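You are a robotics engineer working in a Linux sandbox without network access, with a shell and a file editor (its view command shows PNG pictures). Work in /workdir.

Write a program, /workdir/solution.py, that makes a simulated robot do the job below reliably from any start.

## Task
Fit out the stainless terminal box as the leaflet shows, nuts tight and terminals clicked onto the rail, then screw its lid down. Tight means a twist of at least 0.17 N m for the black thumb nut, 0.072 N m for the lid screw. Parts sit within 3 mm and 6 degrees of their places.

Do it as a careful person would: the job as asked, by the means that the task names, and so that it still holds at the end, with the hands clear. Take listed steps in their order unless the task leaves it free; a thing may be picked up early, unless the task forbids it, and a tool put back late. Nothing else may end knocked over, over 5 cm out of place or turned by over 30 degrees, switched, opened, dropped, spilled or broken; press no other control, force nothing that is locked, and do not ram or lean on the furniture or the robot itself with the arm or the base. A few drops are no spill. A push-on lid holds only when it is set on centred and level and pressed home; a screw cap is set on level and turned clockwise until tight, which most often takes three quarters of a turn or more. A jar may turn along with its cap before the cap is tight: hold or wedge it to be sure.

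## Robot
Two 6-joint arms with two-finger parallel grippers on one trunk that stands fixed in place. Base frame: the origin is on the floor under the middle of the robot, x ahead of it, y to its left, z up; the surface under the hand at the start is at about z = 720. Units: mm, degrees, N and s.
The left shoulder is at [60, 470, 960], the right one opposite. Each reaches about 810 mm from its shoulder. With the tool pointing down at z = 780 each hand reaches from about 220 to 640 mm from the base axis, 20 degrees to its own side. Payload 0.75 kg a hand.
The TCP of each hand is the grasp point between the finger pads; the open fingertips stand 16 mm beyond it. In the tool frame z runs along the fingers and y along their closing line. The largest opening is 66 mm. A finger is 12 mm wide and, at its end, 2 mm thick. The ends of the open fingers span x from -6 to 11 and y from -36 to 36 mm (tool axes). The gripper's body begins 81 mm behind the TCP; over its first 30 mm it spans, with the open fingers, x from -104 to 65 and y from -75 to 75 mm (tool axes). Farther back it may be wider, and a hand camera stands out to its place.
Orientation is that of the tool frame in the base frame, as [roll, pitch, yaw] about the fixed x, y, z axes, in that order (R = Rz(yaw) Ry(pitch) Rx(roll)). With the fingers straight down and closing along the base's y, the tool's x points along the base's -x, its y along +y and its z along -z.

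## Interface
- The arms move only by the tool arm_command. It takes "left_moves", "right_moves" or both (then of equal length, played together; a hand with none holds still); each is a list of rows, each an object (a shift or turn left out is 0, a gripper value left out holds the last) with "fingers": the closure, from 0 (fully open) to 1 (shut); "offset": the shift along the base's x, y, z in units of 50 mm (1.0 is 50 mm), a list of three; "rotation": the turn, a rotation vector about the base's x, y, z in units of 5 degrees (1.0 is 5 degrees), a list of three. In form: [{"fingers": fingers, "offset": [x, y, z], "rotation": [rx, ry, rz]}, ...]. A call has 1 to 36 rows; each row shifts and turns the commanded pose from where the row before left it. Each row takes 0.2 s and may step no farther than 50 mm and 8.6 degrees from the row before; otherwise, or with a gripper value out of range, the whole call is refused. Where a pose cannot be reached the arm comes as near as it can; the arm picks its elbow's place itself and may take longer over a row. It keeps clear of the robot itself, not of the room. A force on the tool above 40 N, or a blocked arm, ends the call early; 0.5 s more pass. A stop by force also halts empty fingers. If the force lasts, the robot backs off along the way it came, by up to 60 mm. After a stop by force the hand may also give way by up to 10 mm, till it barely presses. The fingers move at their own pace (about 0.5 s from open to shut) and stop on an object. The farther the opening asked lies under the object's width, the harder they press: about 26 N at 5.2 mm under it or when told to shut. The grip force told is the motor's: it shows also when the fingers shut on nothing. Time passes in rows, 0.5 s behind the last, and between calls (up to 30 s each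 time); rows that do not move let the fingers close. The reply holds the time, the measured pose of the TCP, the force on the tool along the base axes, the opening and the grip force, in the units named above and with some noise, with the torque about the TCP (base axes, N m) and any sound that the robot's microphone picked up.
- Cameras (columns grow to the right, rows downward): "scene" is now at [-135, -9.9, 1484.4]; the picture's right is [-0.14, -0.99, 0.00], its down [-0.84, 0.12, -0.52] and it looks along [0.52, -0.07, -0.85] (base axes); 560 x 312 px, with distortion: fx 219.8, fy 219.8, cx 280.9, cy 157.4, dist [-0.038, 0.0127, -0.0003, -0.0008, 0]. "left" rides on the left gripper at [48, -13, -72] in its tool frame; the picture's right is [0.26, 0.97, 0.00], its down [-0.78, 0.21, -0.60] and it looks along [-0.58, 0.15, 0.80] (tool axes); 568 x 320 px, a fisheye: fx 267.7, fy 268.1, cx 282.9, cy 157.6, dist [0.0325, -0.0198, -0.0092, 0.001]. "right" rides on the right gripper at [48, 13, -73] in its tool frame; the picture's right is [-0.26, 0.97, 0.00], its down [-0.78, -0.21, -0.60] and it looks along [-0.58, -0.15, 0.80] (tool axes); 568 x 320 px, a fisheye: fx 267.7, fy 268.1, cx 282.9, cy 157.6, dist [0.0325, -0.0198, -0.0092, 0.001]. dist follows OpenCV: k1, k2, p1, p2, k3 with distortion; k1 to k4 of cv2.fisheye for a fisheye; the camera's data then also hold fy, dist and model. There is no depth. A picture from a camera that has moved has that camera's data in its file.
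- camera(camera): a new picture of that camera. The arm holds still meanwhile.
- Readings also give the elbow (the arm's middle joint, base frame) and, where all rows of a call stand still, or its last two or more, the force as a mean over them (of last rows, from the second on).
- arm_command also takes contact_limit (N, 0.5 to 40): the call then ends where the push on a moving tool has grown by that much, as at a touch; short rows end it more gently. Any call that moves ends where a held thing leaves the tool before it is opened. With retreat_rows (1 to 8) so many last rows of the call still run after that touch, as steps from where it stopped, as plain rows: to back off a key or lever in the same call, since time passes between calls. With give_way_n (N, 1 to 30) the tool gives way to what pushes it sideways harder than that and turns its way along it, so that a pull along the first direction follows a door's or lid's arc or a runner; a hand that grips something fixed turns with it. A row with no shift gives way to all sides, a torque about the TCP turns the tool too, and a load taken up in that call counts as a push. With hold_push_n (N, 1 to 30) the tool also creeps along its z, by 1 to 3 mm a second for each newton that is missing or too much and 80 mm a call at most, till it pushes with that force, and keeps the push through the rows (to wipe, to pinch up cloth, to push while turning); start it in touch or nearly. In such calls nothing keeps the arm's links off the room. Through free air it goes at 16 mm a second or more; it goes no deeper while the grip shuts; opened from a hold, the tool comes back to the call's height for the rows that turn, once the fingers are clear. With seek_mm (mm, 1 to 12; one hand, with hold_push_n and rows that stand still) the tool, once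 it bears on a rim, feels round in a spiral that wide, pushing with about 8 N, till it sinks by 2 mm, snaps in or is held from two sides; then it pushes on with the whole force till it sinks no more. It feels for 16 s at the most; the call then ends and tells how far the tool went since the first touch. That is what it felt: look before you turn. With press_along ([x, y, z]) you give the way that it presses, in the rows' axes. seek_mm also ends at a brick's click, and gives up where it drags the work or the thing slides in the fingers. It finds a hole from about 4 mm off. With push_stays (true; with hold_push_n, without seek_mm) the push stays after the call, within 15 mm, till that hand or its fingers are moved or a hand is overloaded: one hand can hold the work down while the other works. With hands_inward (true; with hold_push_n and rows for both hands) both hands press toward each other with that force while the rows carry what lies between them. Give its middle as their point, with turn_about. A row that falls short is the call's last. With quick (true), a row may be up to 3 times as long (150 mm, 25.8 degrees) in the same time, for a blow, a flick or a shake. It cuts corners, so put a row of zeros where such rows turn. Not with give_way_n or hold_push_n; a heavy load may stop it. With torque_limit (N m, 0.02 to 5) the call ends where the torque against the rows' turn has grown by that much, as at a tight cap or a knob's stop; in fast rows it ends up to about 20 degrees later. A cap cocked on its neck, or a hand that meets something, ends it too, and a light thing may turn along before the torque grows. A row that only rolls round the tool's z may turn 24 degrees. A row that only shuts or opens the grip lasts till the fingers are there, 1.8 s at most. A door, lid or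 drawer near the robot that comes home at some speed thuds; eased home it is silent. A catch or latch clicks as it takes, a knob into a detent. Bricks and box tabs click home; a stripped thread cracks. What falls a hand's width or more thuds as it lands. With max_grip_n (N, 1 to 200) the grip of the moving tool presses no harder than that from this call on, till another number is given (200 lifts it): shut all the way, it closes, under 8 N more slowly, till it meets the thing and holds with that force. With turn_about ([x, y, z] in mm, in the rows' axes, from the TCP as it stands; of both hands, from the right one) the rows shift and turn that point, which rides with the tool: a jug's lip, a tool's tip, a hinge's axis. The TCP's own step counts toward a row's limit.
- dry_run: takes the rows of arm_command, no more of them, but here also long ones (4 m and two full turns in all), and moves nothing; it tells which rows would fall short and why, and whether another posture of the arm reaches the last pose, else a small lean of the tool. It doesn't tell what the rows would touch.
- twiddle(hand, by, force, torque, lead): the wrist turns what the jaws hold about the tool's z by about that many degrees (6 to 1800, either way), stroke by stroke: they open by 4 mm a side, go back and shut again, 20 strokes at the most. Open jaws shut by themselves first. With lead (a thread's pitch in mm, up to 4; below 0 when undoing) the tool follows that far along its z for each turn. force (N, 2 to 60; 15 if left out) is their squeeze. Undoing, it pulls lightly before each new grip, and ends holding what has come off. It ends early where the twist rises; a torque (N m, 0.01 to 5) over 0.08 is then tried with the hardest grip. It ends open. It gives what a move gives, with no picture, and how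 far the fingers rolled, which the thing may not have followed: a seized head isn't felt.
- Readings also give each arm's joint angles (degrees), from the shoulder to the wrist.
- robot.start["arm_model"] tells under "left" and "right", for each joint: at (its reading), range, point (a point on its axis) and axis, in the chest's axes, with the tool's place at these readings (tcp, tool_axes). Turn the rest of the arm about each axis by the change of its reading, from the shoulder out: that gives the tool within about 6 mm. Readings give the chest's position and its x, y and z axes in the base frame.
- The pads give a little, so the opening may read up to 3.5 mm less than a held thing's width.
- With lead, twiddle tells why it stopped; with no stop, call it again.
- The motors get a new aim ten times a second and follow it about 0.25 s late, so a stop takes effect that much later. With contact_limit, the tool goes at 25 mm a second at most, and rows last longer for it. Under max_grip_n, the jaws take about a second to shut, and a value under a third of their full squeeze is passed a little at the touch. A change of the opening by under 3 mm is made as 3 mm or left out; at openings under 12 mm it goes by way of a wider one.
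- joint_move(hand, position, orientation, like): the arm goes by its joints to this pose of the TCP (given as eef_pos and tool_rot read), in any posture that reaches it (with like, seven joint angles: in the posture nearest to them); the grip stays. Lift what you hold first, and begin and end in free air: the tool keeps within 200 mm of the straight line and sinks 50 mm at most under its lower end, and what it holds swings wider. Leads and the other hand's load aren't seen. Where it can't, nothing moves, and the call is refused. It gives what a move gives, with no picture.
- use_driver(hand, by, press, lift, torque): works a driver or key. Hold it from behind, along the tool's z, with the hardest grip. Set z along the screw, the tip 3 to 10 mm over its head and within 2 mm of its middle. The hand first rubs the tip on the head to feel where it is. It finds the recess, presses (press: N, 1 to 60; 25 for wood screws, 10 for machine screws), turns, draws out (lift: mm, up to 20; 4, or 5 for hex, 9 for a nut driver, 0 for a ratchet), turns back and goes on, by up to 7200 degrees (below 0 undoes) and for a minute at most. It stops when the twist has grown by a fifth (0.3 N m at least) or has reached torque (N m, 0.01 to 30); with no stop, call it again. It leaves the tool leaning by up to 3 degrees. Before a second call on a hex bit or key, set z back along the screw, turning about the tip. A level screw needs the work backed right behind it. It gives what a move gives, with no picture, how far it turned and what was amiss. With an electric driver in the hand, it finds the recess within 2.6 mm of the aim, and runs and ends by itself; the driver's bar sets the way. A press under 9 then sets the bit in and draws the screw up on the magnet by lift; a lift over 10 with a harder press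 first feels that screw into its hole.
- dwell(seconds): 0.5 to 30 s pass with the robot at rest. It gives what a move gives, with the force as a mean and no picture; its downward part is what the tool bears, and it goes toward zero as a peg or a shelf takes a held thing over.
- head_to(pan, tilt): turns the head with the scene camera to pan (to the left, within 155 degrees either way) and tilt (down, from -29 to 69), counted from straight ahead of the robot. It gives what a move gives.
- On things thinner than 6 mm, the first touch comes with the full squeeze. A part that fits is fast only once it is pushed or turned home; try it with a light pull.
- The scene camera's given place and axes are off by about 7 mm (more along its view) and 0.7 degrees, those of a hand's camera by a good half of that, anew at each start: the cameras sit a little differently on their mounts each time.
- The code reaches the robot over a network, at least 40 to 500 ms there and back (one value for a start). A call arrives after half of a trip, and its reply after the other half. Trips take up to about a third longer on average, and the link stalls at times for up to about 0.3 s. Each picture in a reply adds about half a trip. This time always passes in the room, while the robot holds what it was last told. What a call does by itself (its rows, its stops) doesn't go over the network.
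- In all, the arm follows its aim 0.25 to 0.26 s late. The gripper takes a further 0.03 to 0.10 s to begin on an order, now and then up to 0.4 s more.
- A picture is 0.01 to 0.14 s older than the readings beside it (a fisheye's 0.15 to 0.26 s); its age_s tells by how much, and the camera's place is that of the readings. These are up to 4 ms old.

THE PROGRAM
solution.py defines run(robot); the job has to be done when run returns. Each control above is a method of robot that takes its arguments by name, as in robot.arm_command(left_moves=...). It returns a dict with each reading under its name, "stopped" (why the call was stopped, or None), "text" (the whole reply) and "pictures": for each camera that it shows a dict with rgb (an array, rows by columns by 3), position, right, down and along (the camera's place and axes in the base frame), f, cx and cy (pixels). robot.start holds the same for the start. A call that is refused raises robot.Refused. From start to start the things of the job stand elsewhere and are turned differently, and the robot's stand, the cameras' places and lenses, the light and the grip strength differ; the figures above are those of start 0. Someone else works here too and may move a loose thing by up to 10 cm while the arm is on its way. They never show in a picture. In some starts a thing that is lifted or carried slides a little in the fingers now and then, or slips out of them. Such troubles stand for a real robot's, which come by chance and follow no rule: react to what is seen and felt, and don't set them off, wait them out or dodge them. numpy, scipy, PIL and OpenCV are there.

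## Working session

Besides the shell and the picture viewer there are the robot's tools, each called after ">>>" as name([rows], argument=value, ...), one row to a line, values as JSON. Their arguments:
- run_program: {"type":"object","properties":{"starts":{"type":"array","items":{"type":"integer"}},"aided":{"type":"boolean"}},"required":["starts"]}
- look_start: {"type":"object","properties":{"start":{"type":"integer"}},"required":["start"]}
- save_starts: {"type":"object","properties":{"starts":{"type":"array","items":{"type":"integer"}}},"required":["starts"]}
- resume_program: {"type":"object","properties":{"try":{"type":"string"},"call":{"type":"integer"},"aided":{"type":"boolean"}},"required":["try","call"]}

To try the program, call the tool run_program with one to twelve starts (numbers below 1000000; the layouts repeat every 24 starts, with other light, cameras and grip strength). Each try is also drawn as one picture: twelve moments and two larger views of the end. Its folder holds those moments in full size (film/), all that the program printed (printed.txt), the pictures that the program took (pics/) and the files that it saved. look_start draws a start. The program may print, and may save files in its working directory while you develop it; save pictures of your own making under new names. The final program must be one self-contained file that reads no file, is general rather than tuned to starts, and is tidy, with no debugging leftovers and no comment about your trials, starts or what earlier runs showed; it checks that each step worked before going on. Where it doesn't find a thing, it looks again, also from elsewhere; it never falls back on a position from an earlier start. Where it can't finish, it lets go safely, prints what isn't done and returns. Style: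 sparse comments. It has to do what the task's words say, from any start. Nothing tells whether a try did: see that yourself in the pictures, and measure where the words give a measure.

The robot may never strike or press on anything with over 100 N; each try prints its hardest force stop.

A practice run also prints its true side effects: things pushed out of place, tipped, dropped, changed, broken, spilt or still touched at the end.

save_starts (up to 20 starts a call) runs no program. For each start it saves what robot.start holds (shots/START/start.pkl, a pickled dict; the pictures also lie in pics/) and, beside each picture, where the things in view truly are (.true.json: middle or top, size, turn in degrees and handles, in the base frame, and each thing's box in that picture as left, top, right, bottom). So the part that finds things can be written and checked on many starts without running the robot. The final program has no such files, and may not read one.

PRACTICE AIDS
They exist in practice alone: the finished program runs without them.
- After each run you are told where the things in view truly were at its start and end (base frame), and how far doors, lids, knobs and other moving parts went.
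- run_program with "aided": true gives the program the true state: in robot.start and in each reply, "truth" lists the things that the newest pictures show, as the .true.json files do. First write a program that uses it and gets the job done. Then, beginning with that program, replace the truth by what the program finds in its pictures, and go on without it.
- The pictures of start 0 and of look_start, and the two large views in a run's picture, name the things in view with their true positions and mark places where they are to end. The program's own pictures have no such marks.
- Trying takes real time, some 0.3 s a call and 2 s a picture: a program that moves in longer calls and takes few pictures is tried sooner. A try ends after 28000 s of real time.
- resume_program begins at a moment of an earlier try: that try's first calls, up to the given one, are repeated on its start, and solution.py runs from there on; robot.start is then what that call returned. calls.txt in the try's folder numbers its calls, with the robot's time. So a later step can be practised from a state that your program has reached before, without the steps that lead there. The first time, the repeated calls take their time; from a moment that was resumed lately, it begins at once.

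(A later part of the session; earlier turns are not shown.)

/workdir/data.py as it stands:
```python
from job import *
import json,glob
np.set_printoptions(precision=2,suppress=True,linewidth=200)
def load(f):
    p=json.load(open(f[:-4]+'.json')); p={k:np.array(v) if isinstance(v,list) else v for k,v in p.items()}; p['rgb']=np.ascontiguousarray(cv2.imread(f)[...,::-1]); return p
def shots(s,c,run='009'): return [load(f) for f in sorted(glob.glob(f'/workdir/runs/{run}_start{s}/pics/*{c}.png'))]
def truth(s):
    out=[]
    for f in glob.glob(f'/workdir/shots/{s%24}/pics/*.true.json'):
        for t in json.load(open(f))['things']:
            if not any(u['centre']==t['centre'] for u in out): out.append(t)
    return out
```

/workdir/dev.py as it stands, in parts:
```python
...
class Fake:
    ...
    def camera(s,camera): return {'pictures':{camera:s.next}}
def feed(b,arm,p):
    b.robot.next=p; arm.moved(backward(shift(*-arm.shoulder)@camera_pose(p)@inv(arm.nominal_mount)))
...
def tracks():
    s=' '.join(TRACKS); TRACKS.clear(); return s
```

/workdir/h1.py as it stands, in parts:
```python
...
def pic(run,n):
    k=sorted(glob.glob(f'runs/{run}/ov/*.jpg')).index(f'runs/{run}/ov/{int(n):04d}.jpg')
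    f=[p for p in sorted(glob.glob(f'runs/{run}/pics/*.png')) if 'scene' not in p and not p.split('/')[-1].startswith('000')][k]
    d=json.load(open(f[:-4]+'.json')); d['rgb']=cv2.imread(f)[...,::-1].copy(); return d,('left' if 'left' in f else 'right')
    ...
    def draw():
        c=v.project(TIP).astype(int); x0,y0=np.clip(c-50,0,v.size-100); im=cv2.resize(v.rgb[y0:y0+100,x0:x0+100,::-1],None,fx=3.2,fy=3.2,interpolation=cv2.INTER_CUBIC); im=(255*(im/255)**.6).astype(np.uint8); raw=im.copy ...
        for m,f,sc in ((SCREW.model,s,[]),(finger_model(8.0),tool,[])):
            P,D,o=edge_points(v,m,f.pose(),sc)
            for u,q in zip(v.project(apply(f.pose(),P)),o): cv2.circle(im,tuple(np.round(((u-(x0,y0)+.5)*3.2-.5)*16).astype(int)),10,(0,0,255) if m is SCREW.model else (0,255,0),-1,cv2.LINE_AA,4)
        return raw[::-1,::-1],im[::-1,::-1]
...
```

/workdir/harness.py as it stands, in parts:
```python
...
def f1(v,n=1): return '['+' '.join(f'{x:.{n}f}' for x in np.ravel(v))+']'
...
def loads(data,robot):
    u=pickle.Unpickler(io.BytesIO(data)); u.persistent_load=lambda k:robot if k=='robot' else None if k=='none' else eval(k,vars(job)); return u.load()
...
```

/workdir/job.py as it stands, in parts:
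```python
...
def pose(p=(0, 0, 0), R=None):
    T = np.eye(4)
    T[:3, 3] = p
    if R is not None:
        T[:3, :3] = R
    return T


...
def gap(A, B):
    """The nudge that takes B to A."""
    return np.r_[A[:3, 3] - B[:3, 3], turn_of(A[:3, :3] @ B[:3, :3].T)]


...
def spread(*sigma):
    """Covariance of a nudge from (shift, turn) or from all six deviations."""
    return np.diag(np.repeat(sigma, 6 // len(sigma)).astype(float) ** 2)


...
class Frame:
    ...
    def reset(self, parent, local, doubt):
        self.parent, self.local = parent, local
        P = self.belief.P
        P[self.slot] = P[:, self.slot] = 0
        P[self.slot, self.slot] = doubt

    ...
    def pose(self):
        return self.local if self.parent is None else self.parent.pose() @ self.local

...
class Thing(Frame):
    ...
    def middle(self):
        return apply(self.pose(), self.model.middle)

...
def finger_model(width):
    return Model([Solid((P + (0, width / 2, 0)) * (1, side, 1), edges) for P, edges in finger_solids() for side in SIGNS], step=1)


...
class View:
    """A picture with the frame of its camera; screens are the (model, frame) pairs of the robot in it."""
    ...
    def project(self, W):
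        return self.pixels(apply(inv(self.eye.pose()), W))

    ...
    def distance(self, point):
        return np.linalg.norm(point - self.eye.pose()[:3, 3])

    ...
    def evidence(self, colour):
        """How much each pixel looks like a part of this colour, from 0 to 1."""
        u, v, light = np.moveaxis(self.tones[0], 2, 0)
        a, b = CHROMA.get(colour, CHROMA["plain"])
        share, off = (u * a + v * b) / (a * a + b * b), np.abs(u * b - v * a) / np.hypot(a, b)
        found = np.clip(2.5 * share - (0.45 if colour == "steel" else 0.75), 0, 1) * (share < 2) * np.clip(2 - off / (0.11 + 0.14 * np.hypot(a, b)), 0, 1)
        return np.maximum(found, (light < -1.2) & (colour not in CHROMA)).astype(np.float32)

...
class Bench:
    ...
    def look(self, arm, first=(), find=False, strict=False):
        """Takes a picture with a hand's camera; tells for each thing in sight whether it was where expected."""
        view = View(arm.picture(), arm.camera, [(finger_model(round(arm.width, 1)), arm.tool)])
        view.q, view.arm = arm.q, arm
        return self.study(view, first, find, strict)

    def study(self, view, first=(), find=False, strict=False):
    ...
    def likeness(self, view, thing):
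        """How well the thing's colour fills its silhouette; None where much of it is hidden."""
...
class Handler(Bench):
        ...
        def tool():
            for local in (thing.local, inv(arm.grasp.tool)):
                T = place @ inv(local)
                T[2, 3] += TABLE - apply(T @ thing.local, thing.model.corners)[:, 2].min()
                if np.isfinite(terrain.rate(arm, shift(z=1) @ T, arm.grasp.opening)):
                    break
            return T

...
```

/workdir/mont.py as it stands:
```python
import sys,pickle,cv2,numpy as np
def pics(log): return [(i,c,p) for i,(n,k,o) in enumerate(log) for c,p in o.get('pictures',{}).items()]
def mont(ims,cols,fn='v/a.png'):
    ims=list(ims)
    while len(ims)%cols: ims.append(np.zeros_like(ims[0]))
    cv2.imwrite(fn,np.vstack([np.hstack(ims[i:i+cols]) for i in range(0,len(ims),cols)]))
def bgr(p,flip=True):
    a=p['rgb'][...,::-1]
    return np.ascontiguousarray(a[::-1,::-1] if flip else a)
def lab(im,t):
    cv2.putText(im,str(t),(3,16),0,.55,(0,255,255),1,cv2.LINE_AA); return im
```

View /workdir/v/a.png

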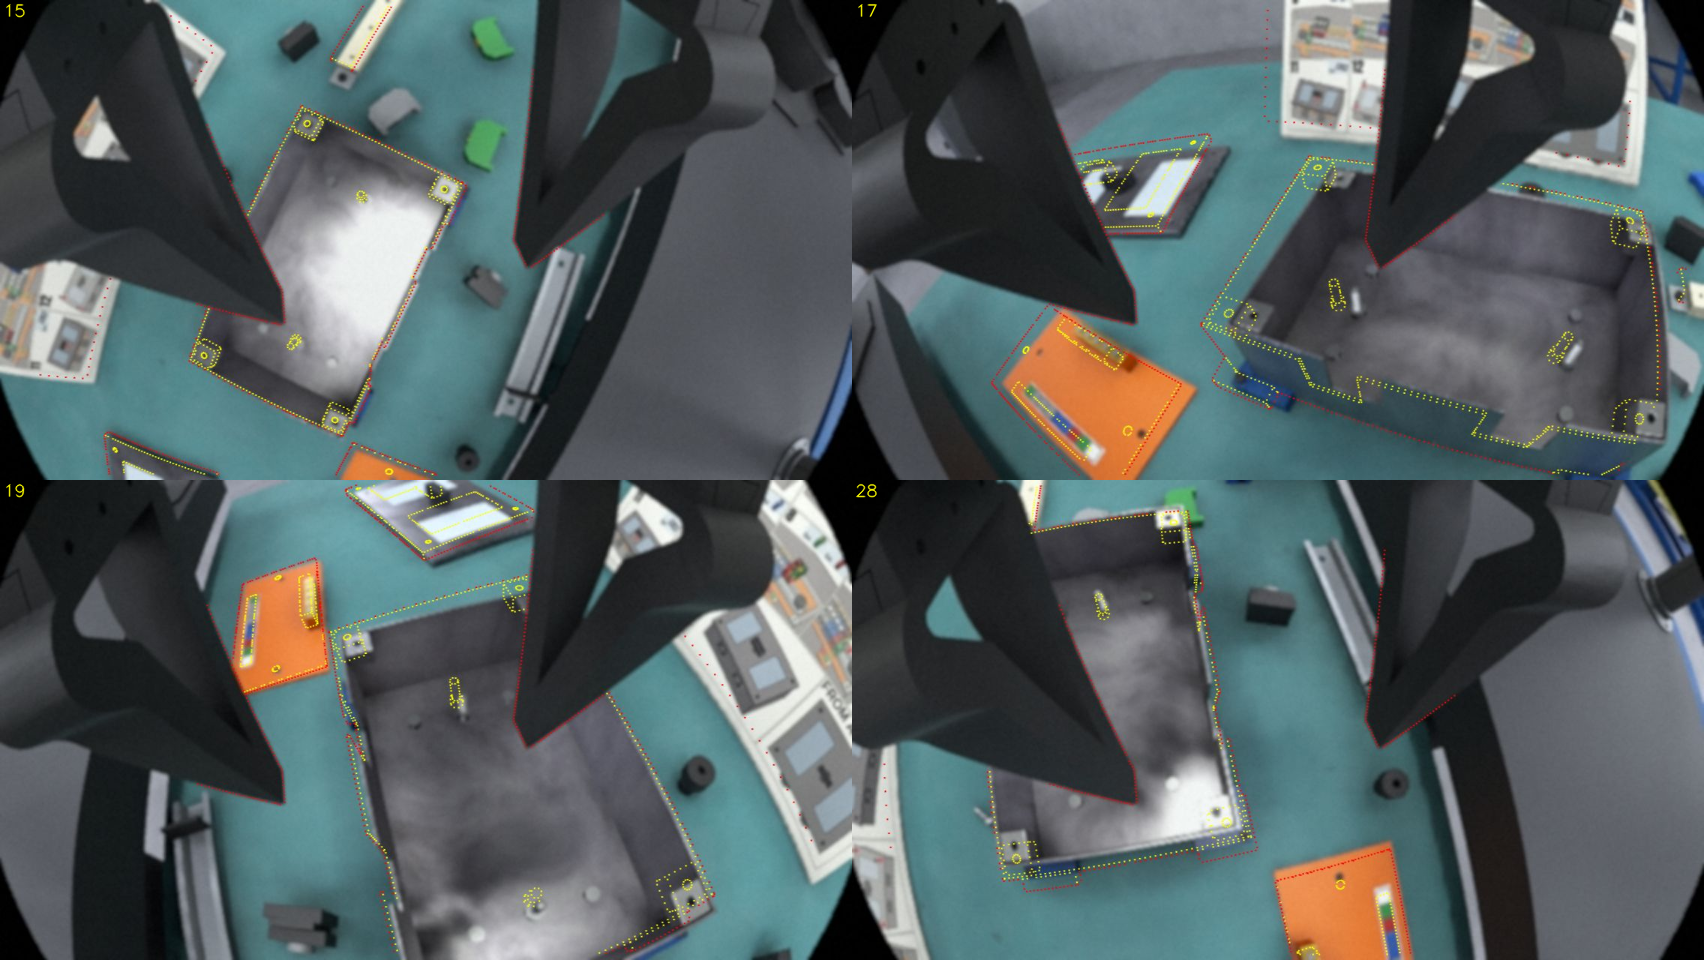

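```bash
cd /workdir && cat > c1.py <<'E'
from h1 import *
from dev import feed,Fake
run='018_start17'
def fresh():
    data,side,src,first,find,strict=pickle.load(open(f'runs/{run}/ov/0017.pkl','rb'))
    b=loads(data,Fake(17)); a=b.arms[0]
    a.base.reset(b.world,pose(a.shoulder),spread(2.5,0.35)); a.joints.offset=np.zeros(6); a.joints.reset(a.base,a.joints.local,spread(1.5, 0.6, 0.6, 3, 2.5, 3)); a.tool.reset(a.joints,np.eye(4),a.SLACK); a.camera.reset(a.tool,a.nominal_mount,spread(2.7,0.45))
    return b,a
for order in ((15,17,19,21),(17,19,21,23,25,28,15),(19,21,17,15),(21,23,15),(28,25,15)):
    b,a=fresh()
    for n in order:
        p,side=pic(run,n); feed(b,a,p); a.width=66.; dev.tracks(); r=b.look(a,[b.box],strict=True); print(n,dev.tracks(),f1(a.joints.offset),f1(gap(a.camera.local,a.nominal_mount)),f1(gap(a.base.local,pose(a.shoulder))))
    print()
E
python c1.py
```

```text
15 fing 0.93/16/168 box 0.61/4/641 [-0.4 -0.1 0.1 1.0 0.5 -0.4] [9.5 -3.8 -2.0 0.0 0.3 0.2] [-0.6 -0.8 -0.1 0.1 -0.0 -0.0]
17 fing 0.94/1/168 box 0.71/13/814 [0.4 -0.1 -0.2 0.1 -0.0 0.6] [9.5 -3.8 -2.1 0.1 0.4 0.1] [-0.6 -2.2 -0.3 0.3 0.3 0.0]
19 fing 0.94/1/168 box 0.50/9/565 [0.1 -0.0 -0.1 0.1 0.1 -0.2] [9.6 -3.8 -2.1 0.0 0.3 0.1] [-1.8 -1.0 1.4 0.4 0.5 0.0]
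21 fing 0.98/1/169 box 0.59/4/488 [-0.0 -0.1 -0.3 0.1 0.3 -0.3] [9.6 -3.9 -2.1 -0.0 0.3 0.1] [-2.0 -0.7 0.0 0.4 0.4 -0.0]

17 fing 0.94/17/168 box 0.72/6/797 [0.3 -0.3 0.1 0.5 -0.1 0.3] [9.4 -3.8 -2.1 0.1 0.4 0.1] [-0.8 -1.4 0.1 0.1 -0.0 0.0]
19 fing 0.95/0/168 box 0.59/22/566 [-0.5 -0.1 -0.1 0.7 0.2 -1.1] [9.6 -3.9 -2.1 0.0 0.3 0.1] [-3.2 0.7 0.1 0.3 0.1 -0.0]
21 fing 0.98/1/169 box 0.60/7/490 [-0.3 0.0 -0.0 0.4 0.1 -0.8] [9.5 -3.9 -2.2 0.0 0.4 0.1] [-2.9 0.3 0.2 0.5 0.3 -0.0]
23 fing 0.94/1/168 box 0.80/5/616 [-0.3 0.0 -0.2 0.3 0.2 -0.7] [9.5 -3.9 -2.1 0.0 0.4 0.1] [-2.9 0.3 0.0 0.5 0.4 -0.0]
25 fing 1.00/1/168 box 0.47/13/728 [-0.2 0.2 -0.0 0.2 0.1 -0.7] [9.6 -3.9 -2.1 -0.0 0.3 0.1] [-2.7 0.6 1.4 0.6 0.4 -0.0]
28 fing 0.87/0/169 box 0.57/14/592 [-0.2 0.2 -0.1 0.2 0.1 -0.6] [9.6 -4.0 -2.1 -0.0 0.3 0.1] [-2.7 0.3 1.5 0.6 0.5 -0.0]
15 fing 0.93/1/169 box 0.57/12/646 [-0.2 0.0 -0.1 0.1 0.1 -0.6] [9.7 -4.0 -2.1 -0.0 0.3 0.1] [-2.7 0.2 1.2 0.5 0.6 -0.0]

19 fing 0.95/16/169 box 0.61/16/558 [-0.1 -0.3 -0.1 1.2 1.2 0.0] [9.5 -3.8 -2.1 0.1 0.4 0.1] [-0.2 -0.3 0.6 0.1 -0.0 -0.0]
21 fing 0.98/2/168 box 0.59/10/473 [0.3 -0.2 -0.1 0.6 0.7 0.6] [9.4 -4.0 -2.3 -0.1 0.5 0.1] [-0.3 -1.4 0.8 0.3 0.2 0.0]
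17 fing 0.94/1/168 box 0.63/29/839 [0.2 -0.1 -0.0 0.0 0.4 0.3] [9.6 -4.0 -2.2 -0.1 0.3 0.1] [-1.6 -0.3 1.5 0.4 0.5 -0.0]
15 fing 0.93/1/168 box! 0.42/5/642 [0.2 -0.1 -0.0 0.0 0.4 0.3] [9.6 -4.0 -2.2 -0.0 0.3 0.1] [-1.6 -0.3 1.5 0.4 0.5 -0.0]

21 fing 0.98/16/168 box 0.53/5/468 [-0.8 -0.4 -0.1 4.4 0.1 -2.3] [9.6 -3.9 -1.9 -0.0 0.3 0.1] [0.6 -0.8 1.2 0.2 0.1 -0.0]
23 fing 0.94/1/168 box! 0.33/14/625 [-0.8 -0.4 -0.1 4.4 0.1 -2.3] [9.6 -3.9 -2.0 -0.0 0.3 0.1] [0.6 -0.8 1.2 0.2 0.1 -0.0]
15 fing 0.93/0/168 box 0.50/21/642 [-0.1 -0.2 0.5 1.6 0.2 0.8] [9.6 -3.8 -2.1 0.0 0.3 0.1] [2.5 -1.9 4.2 0.5 0.5 -0.0]

28 fing 0.88/17/169 box 0.62/5/583 [-0.1 -0.2 -0.0 1.0 0.4 -0.1] [9.3 -3.9 -2.4 -0.0 0.5 0.1] [-0.6 -1.0 0.1 0.1 -0.0 -0.0]
25 fing 1.00/2/169 box 0.55/20/747 [-0.1 -0.1 -0.1 0.2 0.3 -0.3] [9.6 -4.0 -2.2 -0.1 0.3 0.1] [-1.9 -0.1 1.1 0.4 0.6 -0.0]
15 fing 0.92/1/169 box 0.52/3/654 [-0.1 -0.2 -0.2 0.2 0.3 -0.3] [9.6 -3.9 -2.2 -0.0 0.3 0.1] [-2.0 -0.3 0.8 0.3 0.7 -0.0]
```

```bash
cd /workdir && g(){ grep -v "^[0-9]* [0-9]*    " runs/018_start$1/log.txt | sed -n "/$2/,\$p" | cut -c1-${4:-200} | head -$3; }; echo ==13; g 13 "STEP tighten_nut" 14; grep missing runs/018_start13/log.txt | cut -c1-400; echo ==21; g 21 "STEP fit_rail" 50
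```

```text
==13
114 316 STEP tighten_nut (-78, 0)
114 316 STEP start_nut (-78, 0)
114 316  MAKE ROOM thumb nut False
114 316 TROUBLE in fetch : the thumb nut cannot be brought to its place
114 316 STEP tighten_nut (-78, 0)
114 316 STEP start_nut (-78, 0)
114 316  MAKE ROOM thumb nut False
114 316 TROUBLE in fetch : the thumb nut cannot be brought to its place
114 316 STEP tighten_nut (-78, 0)
114 316 STEP start_nut (-78, 0)
114 316  MAKE ROOM thumb nut False
114 316 TROUBLE in fetch : the thumb nut cannot be brought to its place
114 316 GAVE UP thumb nut 1
114 316 STEP tighten_nut (78, 0)
45 169 missing ['lid screw', 'lid screw'] ['thumb nut[432.0, -161.0, 734.0] off 8']
==21
96 274 STEP fit_rail
96 274  PICK rail [391 -36 737] right cost 13.7 lean -0 w 3 final False square True
97 282   go r [46 41 78 1 63 40] [-0.1 -0.8 -1.1 0.0 0.2 -0.1]
98 282   TRUE ing plate [514 -50 739] y-90 t0
98 282   look r 1.3s fing 0.93/1/168 rail 0.72/3/416 box 0.68/17/439 mount 0.81/2/171 grey  0.71/4/63 grey  0.73/1/145 grey  0.73/1/82 thumb 0.81/1/83 lid s 0.58/2/39 +lid screw[492 -479 723] 
107 295 TROUBLE in pick : the fingers missed the rail
107 295 STEP fit_rail
107 295  PICK rail [391 -36 737] right cost 13.5 lean 0 w 3 final False square True
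108 304   go r [47 40 80 1 62 -139] [-1.1 0.4 -1.6 -0.1 0.3 -0.2]
109 304   TRUE ing plate [514 -50 739] y-90 t0
109 304   look r 1.0s fing 1.00/1/169 rail 0.76/12/426 box 0.81/3/105 mount 0.94/8/23 grey  0.64/4/153 grey  0.78/0/85 lid s 0.48/1/40 +lid screw[415 143 723] 
119 318 TROUBLE in pick : the fingers missed the rail
119 318 STEP fit_rail
119 318  PICK rail [393 -22 737] right cost 13.6 lean 0 w 3 final False square True
120 321   go r [48 42 76 1 64 -139] [-1.3 0.4 0.8 -0.3 -0.1 0.1]
121 321   TRUE ing plate [514 -50 739] y-90 t0
121 321   look r 1.1s fing 1.00/1/169 rail 0.74/6/432 box 0.83/3/139 mount 1.00/4/16 grey  0.74/4/155 grey  0.79/1/65 thumb 0.83/1/46 
129 333 TROUBLE in pick : the fingers missed the rail
129 333 GAVE UP the rail
129 333 STEP tighten_nut (-78, 0)
129 333 STEP start_nut (-78, 0)
129 333  PICK thumb nut [421 139 734] left cost 2.6 lean -20 w 24 final True square True
131 349   go l [-34 49 66 -18 78 132] [-0.5 -0.1 -0.0 -0.3 0.0 0.4]
132 349   TRUE ing plate [514 -50 739] y-90 t0
132 349   look l 0.6s fing 0.93/2/169 thumb 0.86/3/106 box 0.70/2/180 mount 0.95/8/84 rail 0.52/5/122 
139 364   go l [-39 60 43 -20 64 53] [-0.4 -0.1 0.1 0.1 -0.4 -0.1]
140 364   TRUE ing plate [514 -50 739] y-90 t0 | thumb nut [515 29 789] y-113 t0
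140 364   look l 0.6s box 0.76/19/437 thumb 0.72/2/91 mount 0.96/3/155 rail 0.72/0/92 drive 0.83/1/46 inhand [-0.4 -0.0 -1.0 0.8 0.9 -0.1]
143 368   TRUE ing plate [514 -50 739] y-90 t0 | thumb nut [515 29 770] y-112 t1
143 368   look l 0.6s box 0.60/10/449 thumb 0.72/2/87 mount 0.96/2/125 rail 0.60/0/25 drive 0.96/0/35 inhand [-0.1 -0.0 -1.3 0.5 1.3 -0.1]
147 373   lower to 6.5: True h 5.0 [-0.0 -0.9 5.0 0.3 -0.2 0.1]
148 375   lower to 0.0: True h -0.9 [0.4 -1.3 -0.9 0.2 -0.2 0.2]
150 378 DONE start_nut (-78, 0) lags [0.32 0.23 -0.11 0.11 -0.05 0.12] [0.13 0.35 -0.19 -0.03 0.18 0.07]
150 378 STATE 150 
150 378  STROKE left cost 5.7 span 36 gcost 0.0 lean -15
151 383   go l [-42 56 49 -8 59 17] [0.6 0.3 -1.4 -0.1 0.1 -0.0]
152 383   TRUE ing plate [514 -50 739] y-90 t0 | thumb nut [514 27 754] y-111 t0
152 383   look l 0.5s fing 0.95/0/166 box 0.53/4/368 mount 0.82/22/248 rail 0.39/1/150 grey  0.94/1/51 
369 851   TEXT arm_command stopped in row 3 (left hand): the torque grew by the amount asked; the commanded pose is now the measured one stopped in row 3 (left hand): the torque grew by the amount ask
374 857   TEXT arm_command stopped in row 3 (left hand): the torque grew by the amount asked; the commanded pose is now the measured one stopped in row 3 (left hand): the torque grew by the amount ask
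381 866   TEXT arm_command stopped in row 3 (left hand): the torque grew by the amount asked; the commanded pose is now the measured one stopped in row 3 (left hand): the torque grew by the amount ask
457 1023 DONE tighten_nut (-78, 0) lags [0.32 0.23 -0.11 0.11 -0.05 0.12] [-0.06 -0.35 0.63 0.00 -0.61 -0.22]
457 1023 STATE 457 
459 1026 STEP tighten_nut (78, 0)
459 1026 STEP start_nut (78, 0)
459 1026  PICK thumb nut [357 -272 734] right cost 0.0 lean 0 w 24 final True square True
461 1036   go r [33 19 118 1 44 -42] [-2.0 1.8 -0.6 -0.1 0.4 -0.1]
462 1036   TRUE ing plate [514 -51 739] y-90 t0 | thumb nut [515 27 746] y-143 t0
462 1036   look r 1.2s fing 0.99/1/169 thumb 0.94/2/87 box 0.76/3/383 mount 0.78/3/87 screw 0.94/0/70 rail 0.46/2/343 grey  0.85/1/161 white 0.93/0/35 grey  0.81/1/145 cable 0.90/3/52 lid s 0.53/5/47 
470 1055   go r [36 55 49 1 77 126] [0.1 -1.2 0.0 0.1 -0.3 0.1]
```

```bash
cd /workdir && sed -n '/^80 /,/^107 /p' runs/018_start21/log.txt | cut -c1-200 | tail -42; python - <<'E'
import cv2
from mont import *
ims=[lab(cv2.resize(cv2.imread(f'runs/018_start21/ov/{n:04d}.jpg'),(852,480)),str(n)) for n in (98,109)]
mont(ims,2)
E
```

```text
80 254    line [-1.2 0.4 -0.4 -0.1 -0.0 -0.1]
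80 254    settle True [-1.2 0.4 0.6 -0.1 -0.0 -0.1]
81 254   TRUE ing plate [513 -50 767] y-90 t5
81 254   look r 0.3s box 0.65/2/164 mount 0.96/1/160 lid 0.77/4/134 inhand [-0.3 -0.2 -0.2 0.4 -0.5 0.1]
85 259    settle True [-0.0 -0.1 1.6 0.3 -0.1 0.0]
89 264   lower to 5.5: False h 9.4 [1.9 1.2 9.4 0.8 -0.6 -0.1]
90 268   wiggle (2.5, 2.0, 2, array([0., 0., 0., 0., 0., 0.])): h 6.1 [-1.9 -1.1 6.1 -0.3 0.4 -0.3]
90 268   lower to 5.5: True h 6.1 [-1.9 -1.1 6.1 -0.3 0.4 -0.3]
93 271   lower to -3.0: True h -2.6 [-0.4 0.7 -2.6 0.0 -0.2 -0.1]
94 272    jaws 17.0 -> 16.7 0.1N
95 274    line [-3.0 -0.8 -6.0 -0.2 0.6 0.1]
96 274   TRUE ing plate [514 -50 739] y-90 t0
96 274   look r 0.3s box 0.59/8/198 mount 0.90/2/209 rail 0.87/3/83 lid 0.80/5/214 lid s 0.44/1/32 
96 274   CHECK mounting plate [0.2 -0.9 0.0 0.7 -0.1 -0.4]
96 274 DONE fit_plate lags [-0.00 0.09 -0.10 0.26 0.11 -0.14] [0.20 0.07 0.08 -0.12 -0.11 0.00]
96 274 STATE 96 
96 274 STEP fit_rail
96 274  PICK rail [391 -36 737] right cost 13.7 lean -0 w 3 final False square True
97 282   go r [46 41 78 1 63 40] [-0.1 -0.8 -1.1 0.0 0.2 -0.1]
98 282   TRUE ing plate [514 -50 739] y-90 t0
98 282   look r 1.3s fing 0.93/1/168 rail 0.72/3/416 box 0.68/17/439 mount 0.81/2/171 grey  0.71/4/63 grey  0.73/1/145 grey  0.73/1/82 thumb 0.81/1/83 lid s 0.58/2/39 +lid screw[492 -479 723] 
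99 285    jaws 14.0 -> 14.2 0.1N
100 286    line [-0.6 -0.5 0.6 0.1 0.2 -0.2]
100 286    settle True [-0.6 -0.5 0.6 0.1 0.2 -0.2]
101 288    line [3.0 0.5 6.4 -0.1 -0.2 0.0]
104 291    settle True [1.1 0.1 0.6 -0.1 0.6 0.1]
105 292    jaws 0.0 -> 0.0 19.5N
106 293    jaws 18.0 -> 18.0 0.0N
107 295    line [-0.7 -2.8 -3.0 -0.6 0.5 0.1]
```

View /workdir/v/a.png

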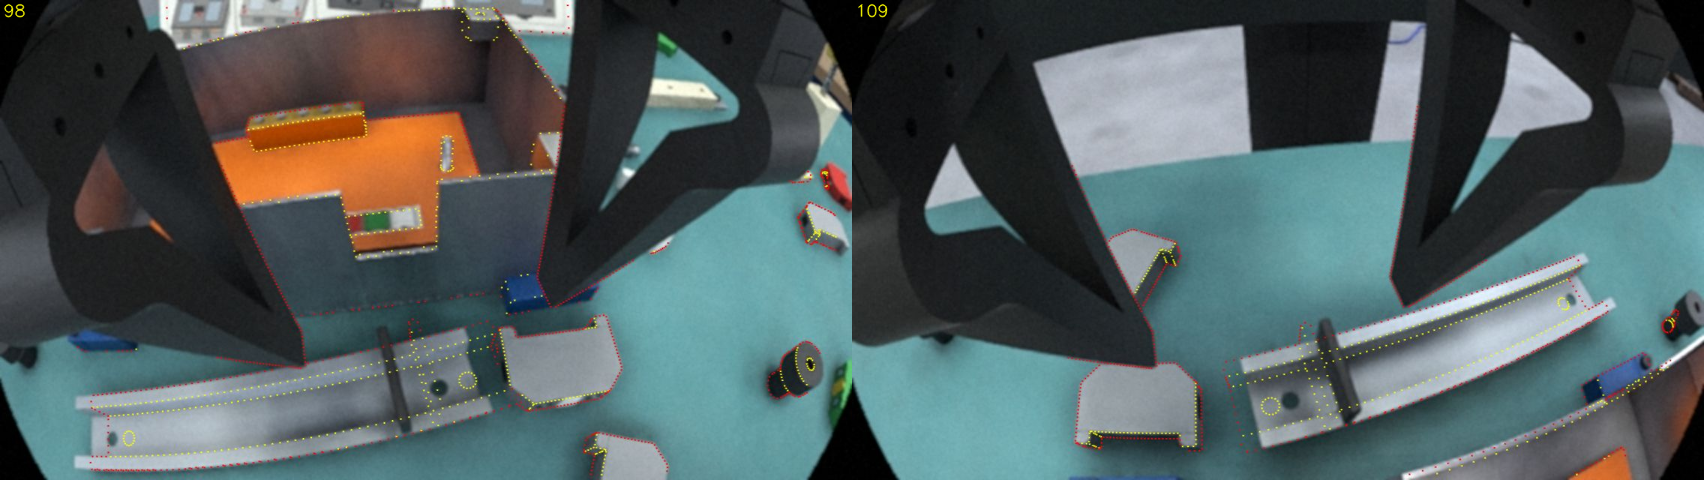

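```bash
cd /workdir && grep -v "^[0-9]* [0-9]*    [ls]" runs/018_start21/log.txt | sed -n '/missing/,/^79 /p' | cut -c1-230; echo; grep -n "rail" runs/018_start21/log.txt | head -12 | cut -c1-200
```

```text
48 172 missing ['lid screw', 'lid screw'] ['cable entry[622.0, -182.0, 737.0] off 6', 'cable entry[654.0, -307.0, 737.0] off 6', 'lid[632.0, 341.0, 738.0] off 8', 'green terminal[705.0, -399.0, 726.0] off 8', 'grey terminal[438.0,
48 172 STATE 48 surveyed
48 172 STEP fit_plate
48 172  PICK rail [349 40 737] left cost 0.0 lean -0 w 35 final True square True
50 191   go l [-56 45 72 -3 61 24] [1.8 0.3 -0.1 -0.5 -0.1 -0.0]
51 191   look l 3.4s fing 1.00/0/170 rail! 0.29/23/260 box 0.81/11/498 thumb 0.98/3/18 grey  0.85/1/145 grey  0.69/2/125 white 0.99/1/35 green 0.86/2/86 thumb 0.90/2/85 rail 0.69/0/409 
51 191 TROUBLE in pick : the rail is not where it was
51 191 STEP fit_plate
51 191  PICK mounting plate [408 225 730] left cost 10.8 lean 0 w 12 final False square True
52 199   go l [-30 27 106 -3 46 -30] [-1.2 0.6 -2.7 0.6 0.4 -0.0]
53 199   look l 0.4s fing 1.00/0/170 mount 0.88/5/220 lid 0.93/7/383 box 0.97/1/35 thumb 0.85/2/110 
54 202    jaws 23.0 -> 22.9 0.1N
58 207    jaws 0.0 -> 12.6 24.7N
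59 208  SET [299 83 720] lean 0
60 216   go l [-54 40 87 -3 52 33] [0.2 0.3 0.6 0.0 0.0 -0.4]
61 216   TRUE ing plate [300 80 761] y-91 t1
61 216   look l 0.5s mount 0.89/1/148 box 0.78/11/218 rail 0.67/2/113 thumb 0.83/3/110 grey  0.95/1/75 grey  0.85/2/57 inhand [-0.5 0.1 -0.1 -0.1 -0.5 -0.1]
64 220    jaws 23.0 -> 22.7 0.1N
65 222  PICK mounting plate [299 83 730] right cost 5.3 lean -15 w 12 final True square True
67 234   go r [58 50 64 11 55 -36] [2.5 -1.6 -1.0 -0.2 0.1 -0.3]
68 234   look r 0.8s fing 0.95/2/169 mount 0.94/5/232 box 0.83/2/182 rail 0.77/4/132 lid 0.86/1/118 thumb 0.83/8/78 
69 237    jaws 23.0 -> 22.7 0.0N
76 245    jaws 0.0 -> 12.6 24.9N
78 251   go r [35 63 32 11 75 -57] [0.4 -1.4 0.6 -0.2 0.0 -0.0]
79 251   TRUE ing plate [515 -52 813] y-90 t5

20:28 91   look l 2.0s fing 0.96/0/170 box 0.74/4/412 mount 0.89/7/244 lid 1.00/2/89 rail 0.92/9/271 thumb 1.00/0/62 +thumb nut[421 138 734] 
26:36 124   look r 0.5s fing 0.89/1/168 rail 0.95/7/373 mount 0.69/3/142 grey  0.78/5/84 green 0.91/2/102 thumb 0.97/1/21 
28:38 128   look r 1.7s fing 0.96/1/168 box 0.65/12/619 lid 0.89/6/414 rail 0.86/11/369 white 0.75/1/54 cable 0.85/1/43 grey  0.85/3/27 grey  0.72/2/27 thumb 0.88/1/23 lid s 0.66/3/34 
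40:48 172  PICK rail [349 40 737] left cost 0.0 lean -0 w 35 final True square True
42:51 191   look l 3.4s fing 1.00/0/170 rail! 0.29/23/260 box 0.81/11/498 thumb 0.98/3/18 grey  0.85/1/145 grey  0.69/2/125 white 0.99/1/35 green 0.86/2/86 thumb 0.90/2/85 rail 0.69/0/409 
43:51 191 TROUBLE in pick : the rail is not where it was
58:61 216   look l 0.5s mount 0.89/1/148 box 0.78/11/218 rail 0.67/2/113 thumb 0.83/3/110 grey  0.95/1/75 grey  0.85/2/57 inhand [-0.5 0.1 -0.1 -0.1 -0.5 -0.1]
66:68 234   look r 0.8s fing 0.95/2/169 mount 0.94/5/232 box 0.83/2/182 rail 0.77/4/132 lid 0.86/1/118 thumb 0.83/8/78 
76:79 251   look r 0.5s box 0.79/11/164 mount 0.95/1/156 rail 0.89/7/93 lid 0.88/6/233 lid s 0.51/8/54 inhand [-0.9 -0.2 -0.0 0.6 -0.0 0.1]
89:96 274   look r 0.3s box 0.59/8/198 mount 0.90/2/209 rail 0.87/3/83 lid 0.80/5/214 lid s 0.44/1/32 
93:96 274 STEP fit_rail
94:96 274  PICK rail [391 -36 737] right cost 13.7 lean -0 w 3 final False square True
```

```bash
cd /workdir && g(){ grep -v "^[0-9]* [0-9]*    \|TRUE\|STATE" runs/018_start$1/log.txt | sed -n "/$2/,\$p" | cut -c1-${4:-200} | head -$3; }; echo ==22; grep -n "DRAG" runs/018_start22/log.txt | head; grep -v "STATE" runs/018_start22/log.txt | sed -n '/ DRAG thumb/,$p' | cut -c1-200 | head -24; echo ==7; g 7 "missing" 60 170
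```

```text
==22
43:50 172  DRAG mounting plate [258 375 730]
50:58 199  DRAGGED mounting plate to [307 424 730]
54:60 201  DRAG mounting plate [259 381 730]
61:67 218  DRAGGED mounting plate to [309 430 730]
319:362 813  DRAG thumb nut [524 -34 734]
327:371 842  DRAGGED thumb nut to [552 -140 734]
362 813  DRAG thumb nut [524 -34 734]
363 820    jaws 0.0 -> 0.0 20.7N
365 831   go r [32 58 52 35 59 143] [-0.5 -0.2 -0.1 -0.1 0.3 0.0]
366 831   TRUE ing plate [416 1 739] y-90 t0 | inal rail [416 0 749] y-90 t0 | thumb nut [415 77 748] y-58 t0
366 831   look r 0.7s thumb 0.81/1/80 box 0.78/14/370 mount 1.00/19/26 rail! 0.34/11/223 lid 1.00/0/19 cable 0.83/4/67 
367 834    line [2.4 -0.3 1.6 0.1 0.1 -0.4]
368 835    settle True [1.4 0.6 0.6 -0.4 -0.3 -0.2]
371 842    line [-1.3 0.1 -5.5 -0.1 -0.1 -0.3]
371 842  DRAGGED thumb nut to [552 -140 734]
372 846   go r [21 46 60 45 62 102] [-0.2 -1.0 -4.2 -0.2 0.3 -0.0]
373 846   TRUE ing plate [416 1 739] y-90 t0 | inal rail [416 0 749] y-90 t0 | thumb nut [415 77 748] y-58 t0
373 846   look r 2.2s fing 0.97/1/170 box 0.77/10/510 mount 0.85/19/173 screw 0.86/1/67 rail! 0.92/90/313 cable 0.90/2/177 blue  0.83/3/34 thumb 0.84/0/97 lid s 0.46/0/44 lid s 0.70/0/38 +thumb nut[53
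373 846  MAKE ROOM thumb nut False
373 846  PICK thumb nut [531 -51 732] right cost 13.5 lean -7 w 36 final False square False
374 855   go r [39 58 46 8 65 34] [0.7 2.2 5.2 0.5 -0.5 0.4]
375 855   TRUE ing plate [416 1 739] y-90 t0 | inal rail [416 0 749] y-90 t0 | thumb nut [415 77 748] y-58 t0
375 855   look r 0.6s fing 1.00/1/170 thumb 0.65/3/97 box 0.81/10/201 screw 1.00/0/30 cable 0.87/2/235 lid s 0.66/5/60 
376 857    jaws 46.6 -> 46.5 0.0N
377 859    line [1.3 -1.4 -0.4 0.2 -0.3 -0.0]
377 859    settle True [1.3 -1.4 -0.4 0.2 -0.3 -0.0]
378 860    line [-1.3 -0.9 0.0 -0.0 0.1 -0.1]
380 862    settle True [-0.1 0.6 0.6 0.2 -0.2 0.2]
381 864    jaws 0.0 -> 12.5 28.0N
382 865    line [-1.6 -1.5 -6.6 -0.2 0.4 -0.3]
==7
51 178 missing ['lid screw', 'lid screw'] []
51 178 STEP fetch blue
51 178  MAKE ROOM blue terminal False
51 178  DRAG blue terminal [595 -34 726]
53 191   go r [34 60 53 17 39 -125] [0.7 1.0 -1.7 0.2 -0.2 0.2]
54 191   look r 0.4s blue  0.87/0/90 white 0.75/1/26 lid s 0.62/4/32 
58 201  DRAGGED blue terminal to [613 -101 726]
59 205   go r [38 47 52 -24 58 -152] [1.1 -0.1 -3.6 -0.3 0.6 -0.2]
60 205   look r 2.1s fing 0.97/1/170 box 0.82/6/355 drive 0.81/2/81 screw 0.69/2/119 green 0.95/2/125 cable 0.83/0/63 white 0.88/1/127 green 0.95/0/41 lid s 0.56/0/42 lid
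60 205  MAKE ROOM blue terminal False
60 205  PICK blue terminal [591 -82 726] right cost 10.8 lean 36 w 49 final False square False
62 220   go r [28 52 70 38 36 114] [1.7 1.2 3.9 0.0 -0.6 0.1]
63 220   look r 0.7s fing 0.95/1/170 blue  0.67/1/166 box 0.65/7/310 screw 0.97/1/63 lid s 0.52/1/56 lid s 0.51/2/26 
72 231  SET [266 -235 726] lean 36
74 241   go r [27 25 132 52 44 34] [-1.9 -1.8 -1.7 -0.5 0.0 0.1]
75 241   look r 0.4s blue ! 0.46/18/113 cable 0.85/3/219 blue  0.76/3/54 inhand [0.8 -2.5 1.2 0.4 0.9 -0.2]
76 241   look r 0.3s blue  0.88/8/104 cable 0.82/1/222 blue  0.85/1/55 inhand [8.9 4.2 5.9 9.5 5.9 -13.4]
80 248  PICK blue terminal [249 -232 726] right cost 22.2 lean 20 w 48 final False square True
81 256   go r [47 29 110 4 62 14] [1.1 1.8 -0.7 0.1 -0.3 0.3]
82 256   look r 1.2s fing 1.00/0/170 blue  0.95/5/109 box 0.94/1/51 cable 0.82/3/282 red t 0.92/2/97 grey ! 0.53/1/132 blue  0.89/1/156 green 0.96/1/56 cable 0.97/1/79 th
87 264  SET [300 -452 726] lean 20
88 268   go r [19 16 142 -37 34 -38] [-1.6 0.4 -0.7 0.4 0.1 -0.4]
89 268   look r 0.2s blue  0.82/2/99 blue  0.86/3/180 grey  0.85/1/69 green 0.90/1/75 inhand [0.0 -0.1 -0.3 0.0 -0.7 0.1]
93 275  PICK blue terminal [299 -468 726] right cost 16.9 lean 40 w 48 final False square True
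94 282   go r [-34 25 133 38 55 24] [-0.1 0.1 -0.3 -0.3 0.3 -0.2]
95 282   look r 0.3s fing 0.99/0/170 blue  0.74/1/161 grey  0.61/3/96 
101 290  SET [249 10 720] lean -50
103 306   go r [51 54 73 49 73 -123] [-0.3 -1.2 -0.0 0.1 0.0 -0.2]
104 306   look r 0.3s blue  0.78/2/133 rail 0.93/3/326 mount 0.87/1/120 inhand [0.1 0.1 -1.5 -0.6 -0.7 -0.6]
108 312  PICK blue terminal [250 10 737] left cost 2.9 lean -20 w 48 final True square True
111 329   go l [-63 56 52 -10 88 148] [-2.2 -1.6 0.7 -0.3 0.1 -0.0]
112 329   look l 1.3s fing 0.92/2/168 blue  0.90/6/168 rail 0.90/2/349 mount 0.98/1/39 grey  0.80/4/177 red t 0.92/5/166 -blue terminal 
112 329 TROUBLE in pick : the blue terminal is not where it was
112 329 STEP fetch blue
113 334   go l [-74 36 78 24 54 144] [0.6 1.2 -4.4 0.2 0.2 0.3]
114 334   look l 1.5s fing 0.97/2/167 box 0.88/3/260 rail 0.95/4/233 grey  0.84/0/101 red t 0.94/1/143 thumb 0.98/1/26 lid s 0.47/1/47 blue  0.95/0/134 +blue terminal[248
114 334  PICK blue terminal [248 11 737] left cost 2.8 lean -20 w 48 final True square True
115 338   go l [-63 57 51 -9 89 147] [0.6 -0.6 2.0 -0.1 -0.1 -0.1]
116 338   look l 1.6s fing 0.92/2/167 blue  0.93/3/165 rail 0.90/2/352 mount 0.99/1/57 grey  0.74/1/176 red t 0.94/2/158 -blue terminal 
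116 338 TROUBLE in pick : the blue terminal is not where it was
116 338 STEP fetch blue
117 343   go l [-54 55 36 -2 97 140] [0.9 0.6 -1.2 0.1 0.1 0.3]
118 343   look l 1.4s fing 0.88/0/167 box 0.77/5/375 rail 0.92/1/266 mount 0.95/2/212 cable 0.83/1/220 grey  0.81/3/73 cable 0.85/1/171 red t 0.92/1/75 grey  0.89/1/112 t
119 347   go l [-56 58 33 -20 86 119] [2.2 -1.2 -0.1 -0.5 -0.3 -0.0]
120 347   look l 1.3s fing 0.86/5/167 rail 0.73/3/298 drive 0.80/4/35 grey  0.88/2/132 cable 0.88/1/180 red t 0.96/1/129 grey  0.94/1/138 green 0.92/2/102 thumb 0.91/1/93
121 352   go l [-61 54 30 10 88 104] [-0.2 -0.2 -0.7 0.1 0.1 -0.1]
122 352   look l 1.4s fing 1.00/3/168 box 0.93/19/289 drive 0.79/2/136 rail 0.96/3/247 screw 0.99/0/102 mount! 0.35/1/22 cable 0.88/3/183 grey  0.86/2/116 cable 0.87/1/11
123 357   go l [-69 49 57 41 42 130] [-1.1 -0.4 -2.9 0.6 0.0 -0.3]
124 357   look l 1.7s fing 0.96/0/168 box 0.61/9/451 drive 0.79/7/118 screw 0.99/1/104 rail 0.86/1/26 cable 0.80/4/115 cable 0.89/1/64 grey  0.81/1/46 grey  0.94/1/59 red
127 375   go r [-8 28 85 5 66 -112] [0.7 -0.2 -0.8 0.3 -0.1 -0.0]
128 375   look r 0.5s fing 1.00/0/170 drive 0.77/2/147 screw 1.00/2/68 green 0.89/0/35 grey  0.92/0/74 
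130 389   go l [-31 43 64 19 59 144] [-1.2 -0.5 0.4 0.2 -0.1 -0.2]
131 389   look l 0.8s fing 0.97/0/168 box 0.73/8/459 lid 0.99/0/239 mount 0.93/2/183 white 0.81/1/136 
133 402   go r [-9 7 121 28 87 24] [-1.0 0.1 -2.2 0.2 0.4 0.0]
134 402   look r 0.7s fing 0.97/0/170 box 0.96/0/132 blue  0.88/3/102 green 0.87/1/97 grey  0.84/0/123 grey  0.93/0/59 cable 0.91/1/129 cable 0.81/1/133 thumb 0.93/1/23 
135 409   go r [55 31 85 51 32 108] [-0.9 -0.0 0.4 0.3 0.1 -0.0]
136 409   look r 1.4s fing 0.90/0/170 box 0.71/6/614 rail 0.96/1/394 lid 0.97/3/141 mount 0.81/0/176 grey  0.92/0/72 thumb 0.94/0/77 lid s 0.41/1/31 blue  0.92/0/117 +blu
136 409  PICK blue terminal [247 12 737] left cost 2.8 lean -20 w 48 final True square True
139 426   go l [-63 57 51 -10 88 147] [0.6 1.4 0.1 -0.0 0.3 0.2]
140 426   look l 1.8s fing 0.89/2/168 blue  0.92/4/167 rail 0.91/1/346 mount 0.98/1/56 grey  0.75/3/180 red t 0.92/2/159 -blue terminal 
```

```bash
cd /workdir && cat > rp.py <<'E'
# replays a dumped look: rp.py RUN:N ... -> montage of overlays before/after + evidence
from h1 import *
from dev import feed,Fake
from mont import *
def load(a):
    run,n=a.split(':'); data,side,src,first,find,strict=pickle.load(open(f'runs/{run}/ov/{int(n):04d}.pkl','rb'))
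    b=loads(data,Fake(int(run.split('start')[1])%24)); arm=next(x for x in b.arms if x.side==side)
    v=View(src,arm.camera,[(finger_model(round(arm.width,1)),arm.tool)]); v.q,v.arm=arm.q,arm
    return b,arm,v,[b.things[i] for i in first],find,strict
if __name__=='__main__':
  ims=[]
  for a in sys.argv[1:]:
    b,arm,v,first,find,strict=load(a); t=first[-1]; c=v.project(t.middle()); col=t.colour; H=int(max(45,1.6*t.model.radius*v.f[0]/v.distance(t.middle())))
    def crop(im,z): 
        M=np.array([[1,0,-(c[0]-H)*z],[0,1,-(c[1]-H)*z]],np.float32); return cv2.resize(cv2.warpAffine(im,M,(2*H*z,2*H*z)),(280,280))[::-1,::-1].copy()
    a0=crop(dev.draw(v,b,3,False),3); like=b.likeness(v,t); dev.tracks()
    r=b.study(v,first,find,strict); print(a,t,'like',like,'->',r.get(t),dev.tracks()[:150])
    ims+=[np.vstack([lab(crop(cv2.resize(v.rgb[...,::-1].copy(),None,fx=3,fy=3,interpolation=cv2.INTER_CUBIC),3),a[4:]),a0,crop(dev.draw(v,b,3,False),3),crop(cv2.cvtColor((v.evidence(col)*255).astype(np.uint8),cv2.COLOR_GRAY2BGR),1)])]
  mont(ims,len(ims))
E
grep -h -B1 "not where it was" runs/018_*/log.txt | grep -c look; for s in 0 1 4 7 9 10 13 14 16 17 21 22; do echo -n "$s: "; grep "not where it was" runs/018_start$s/log.txt | awk '{printf "%s(%s) ", $1, $8}'; echo; done; python rp.py 018_start7:112 018_start7:140
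```

```text
46
0: 
1: 187(lid) 191(lid) 195(lid) 199(lid) 201(lid) 203(lid) 205(lid) 207(lid) 209(lid) 211(lid) 213(lid) 215(lid) 217(lid) 221(lid) 225(lid) 229(lid) 231(lid) 233(lid) 235(lid) 237(lid) 239(lid) 241(lid) 243(lid) 245(lid) 
4: 
7: 112(blue) 116(blue) 140(blue) 177(white) 179(white) 181(white) 243(lid) 245(lid) 247(lid) 352(lid) 354(lid) 356(lid) 358(lid) 360(lid) 362(lid) 364(lid) 366(lid) 368(lid) 
9: 
10: 
13: 
14: 120(lid) 
16: 
17: 
21: 51(rail) 
22: 209(thumb) 211(thumb) 
018_start7:112 blue terminal like 0.3709578 -> False fing 0.92/2/168 blue  0.90/6/168 rail 0.90/2/349 mount 0.98/1/39 grey  0.80/4/177 red t 0.92/5/166
018_start7:140 blue terminal like 0.36445916 -> False fing 0.89/2/168 blue  0.92/4/167 rail 0.91/1/346 mount 0.98/1/56 grey  0.75/3/180 red t 0.92/2/159
```

```bash
cd /workdir && python rp.py 018_start7:112 018_start7:177 018_start7:243 018_start7:352 018_start1:187 018_start22:209
```

```text
018_start7:112 blue terminal like 0.3709578 -> False fing 0.92/2/168 blue  0.90/6/168 rail 0.90/2/349 mount 0.98/1/39 grey  0.80/4/177 red t 0.92/5/166
018_start7:177 white terminal like 0.5394268 -> False fing 0.98/0/170 white! 0.09/5/111 box 0.90/2/168 rail 0.90/6/204 grey  0.74/2/182 red t 0.92/1/157 cable 0.84/3/148 blue  0.95/1/34 lid s 0.53/2/46 wh
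018_start7:243 lid like 0.6483019 -> False fing 0.99/1/168 lid! 0.05/1/250 mount 0.97/2/139 box 0.91/1/163
018_start7:352 lid screw like 0.78447145 -> False lid s! 0.30/0/63 box 0.84/4/85 rail 0.73/2/82 drive 0.77/2/77 grey  0.67/1/77 blue  0.76/2/153 white! 0.42/4/152 green 0.83/0/29 cable 0.81/2/166 grey
018_start1:187 lid screw like 1.025422 -> False fing 0.94/1/170 lid s! 0.30/5/61 screw 0.88/2/66 cable 0.69/1/120
018_start22:209 thumb nut like 0.82191986 -> False fing 0.97/0/168 thumb! 0.53/20/81 box 0.46/8/427 mount 0.70/9/162 rail 0.81/4/381 green! 0.48/2/84
```

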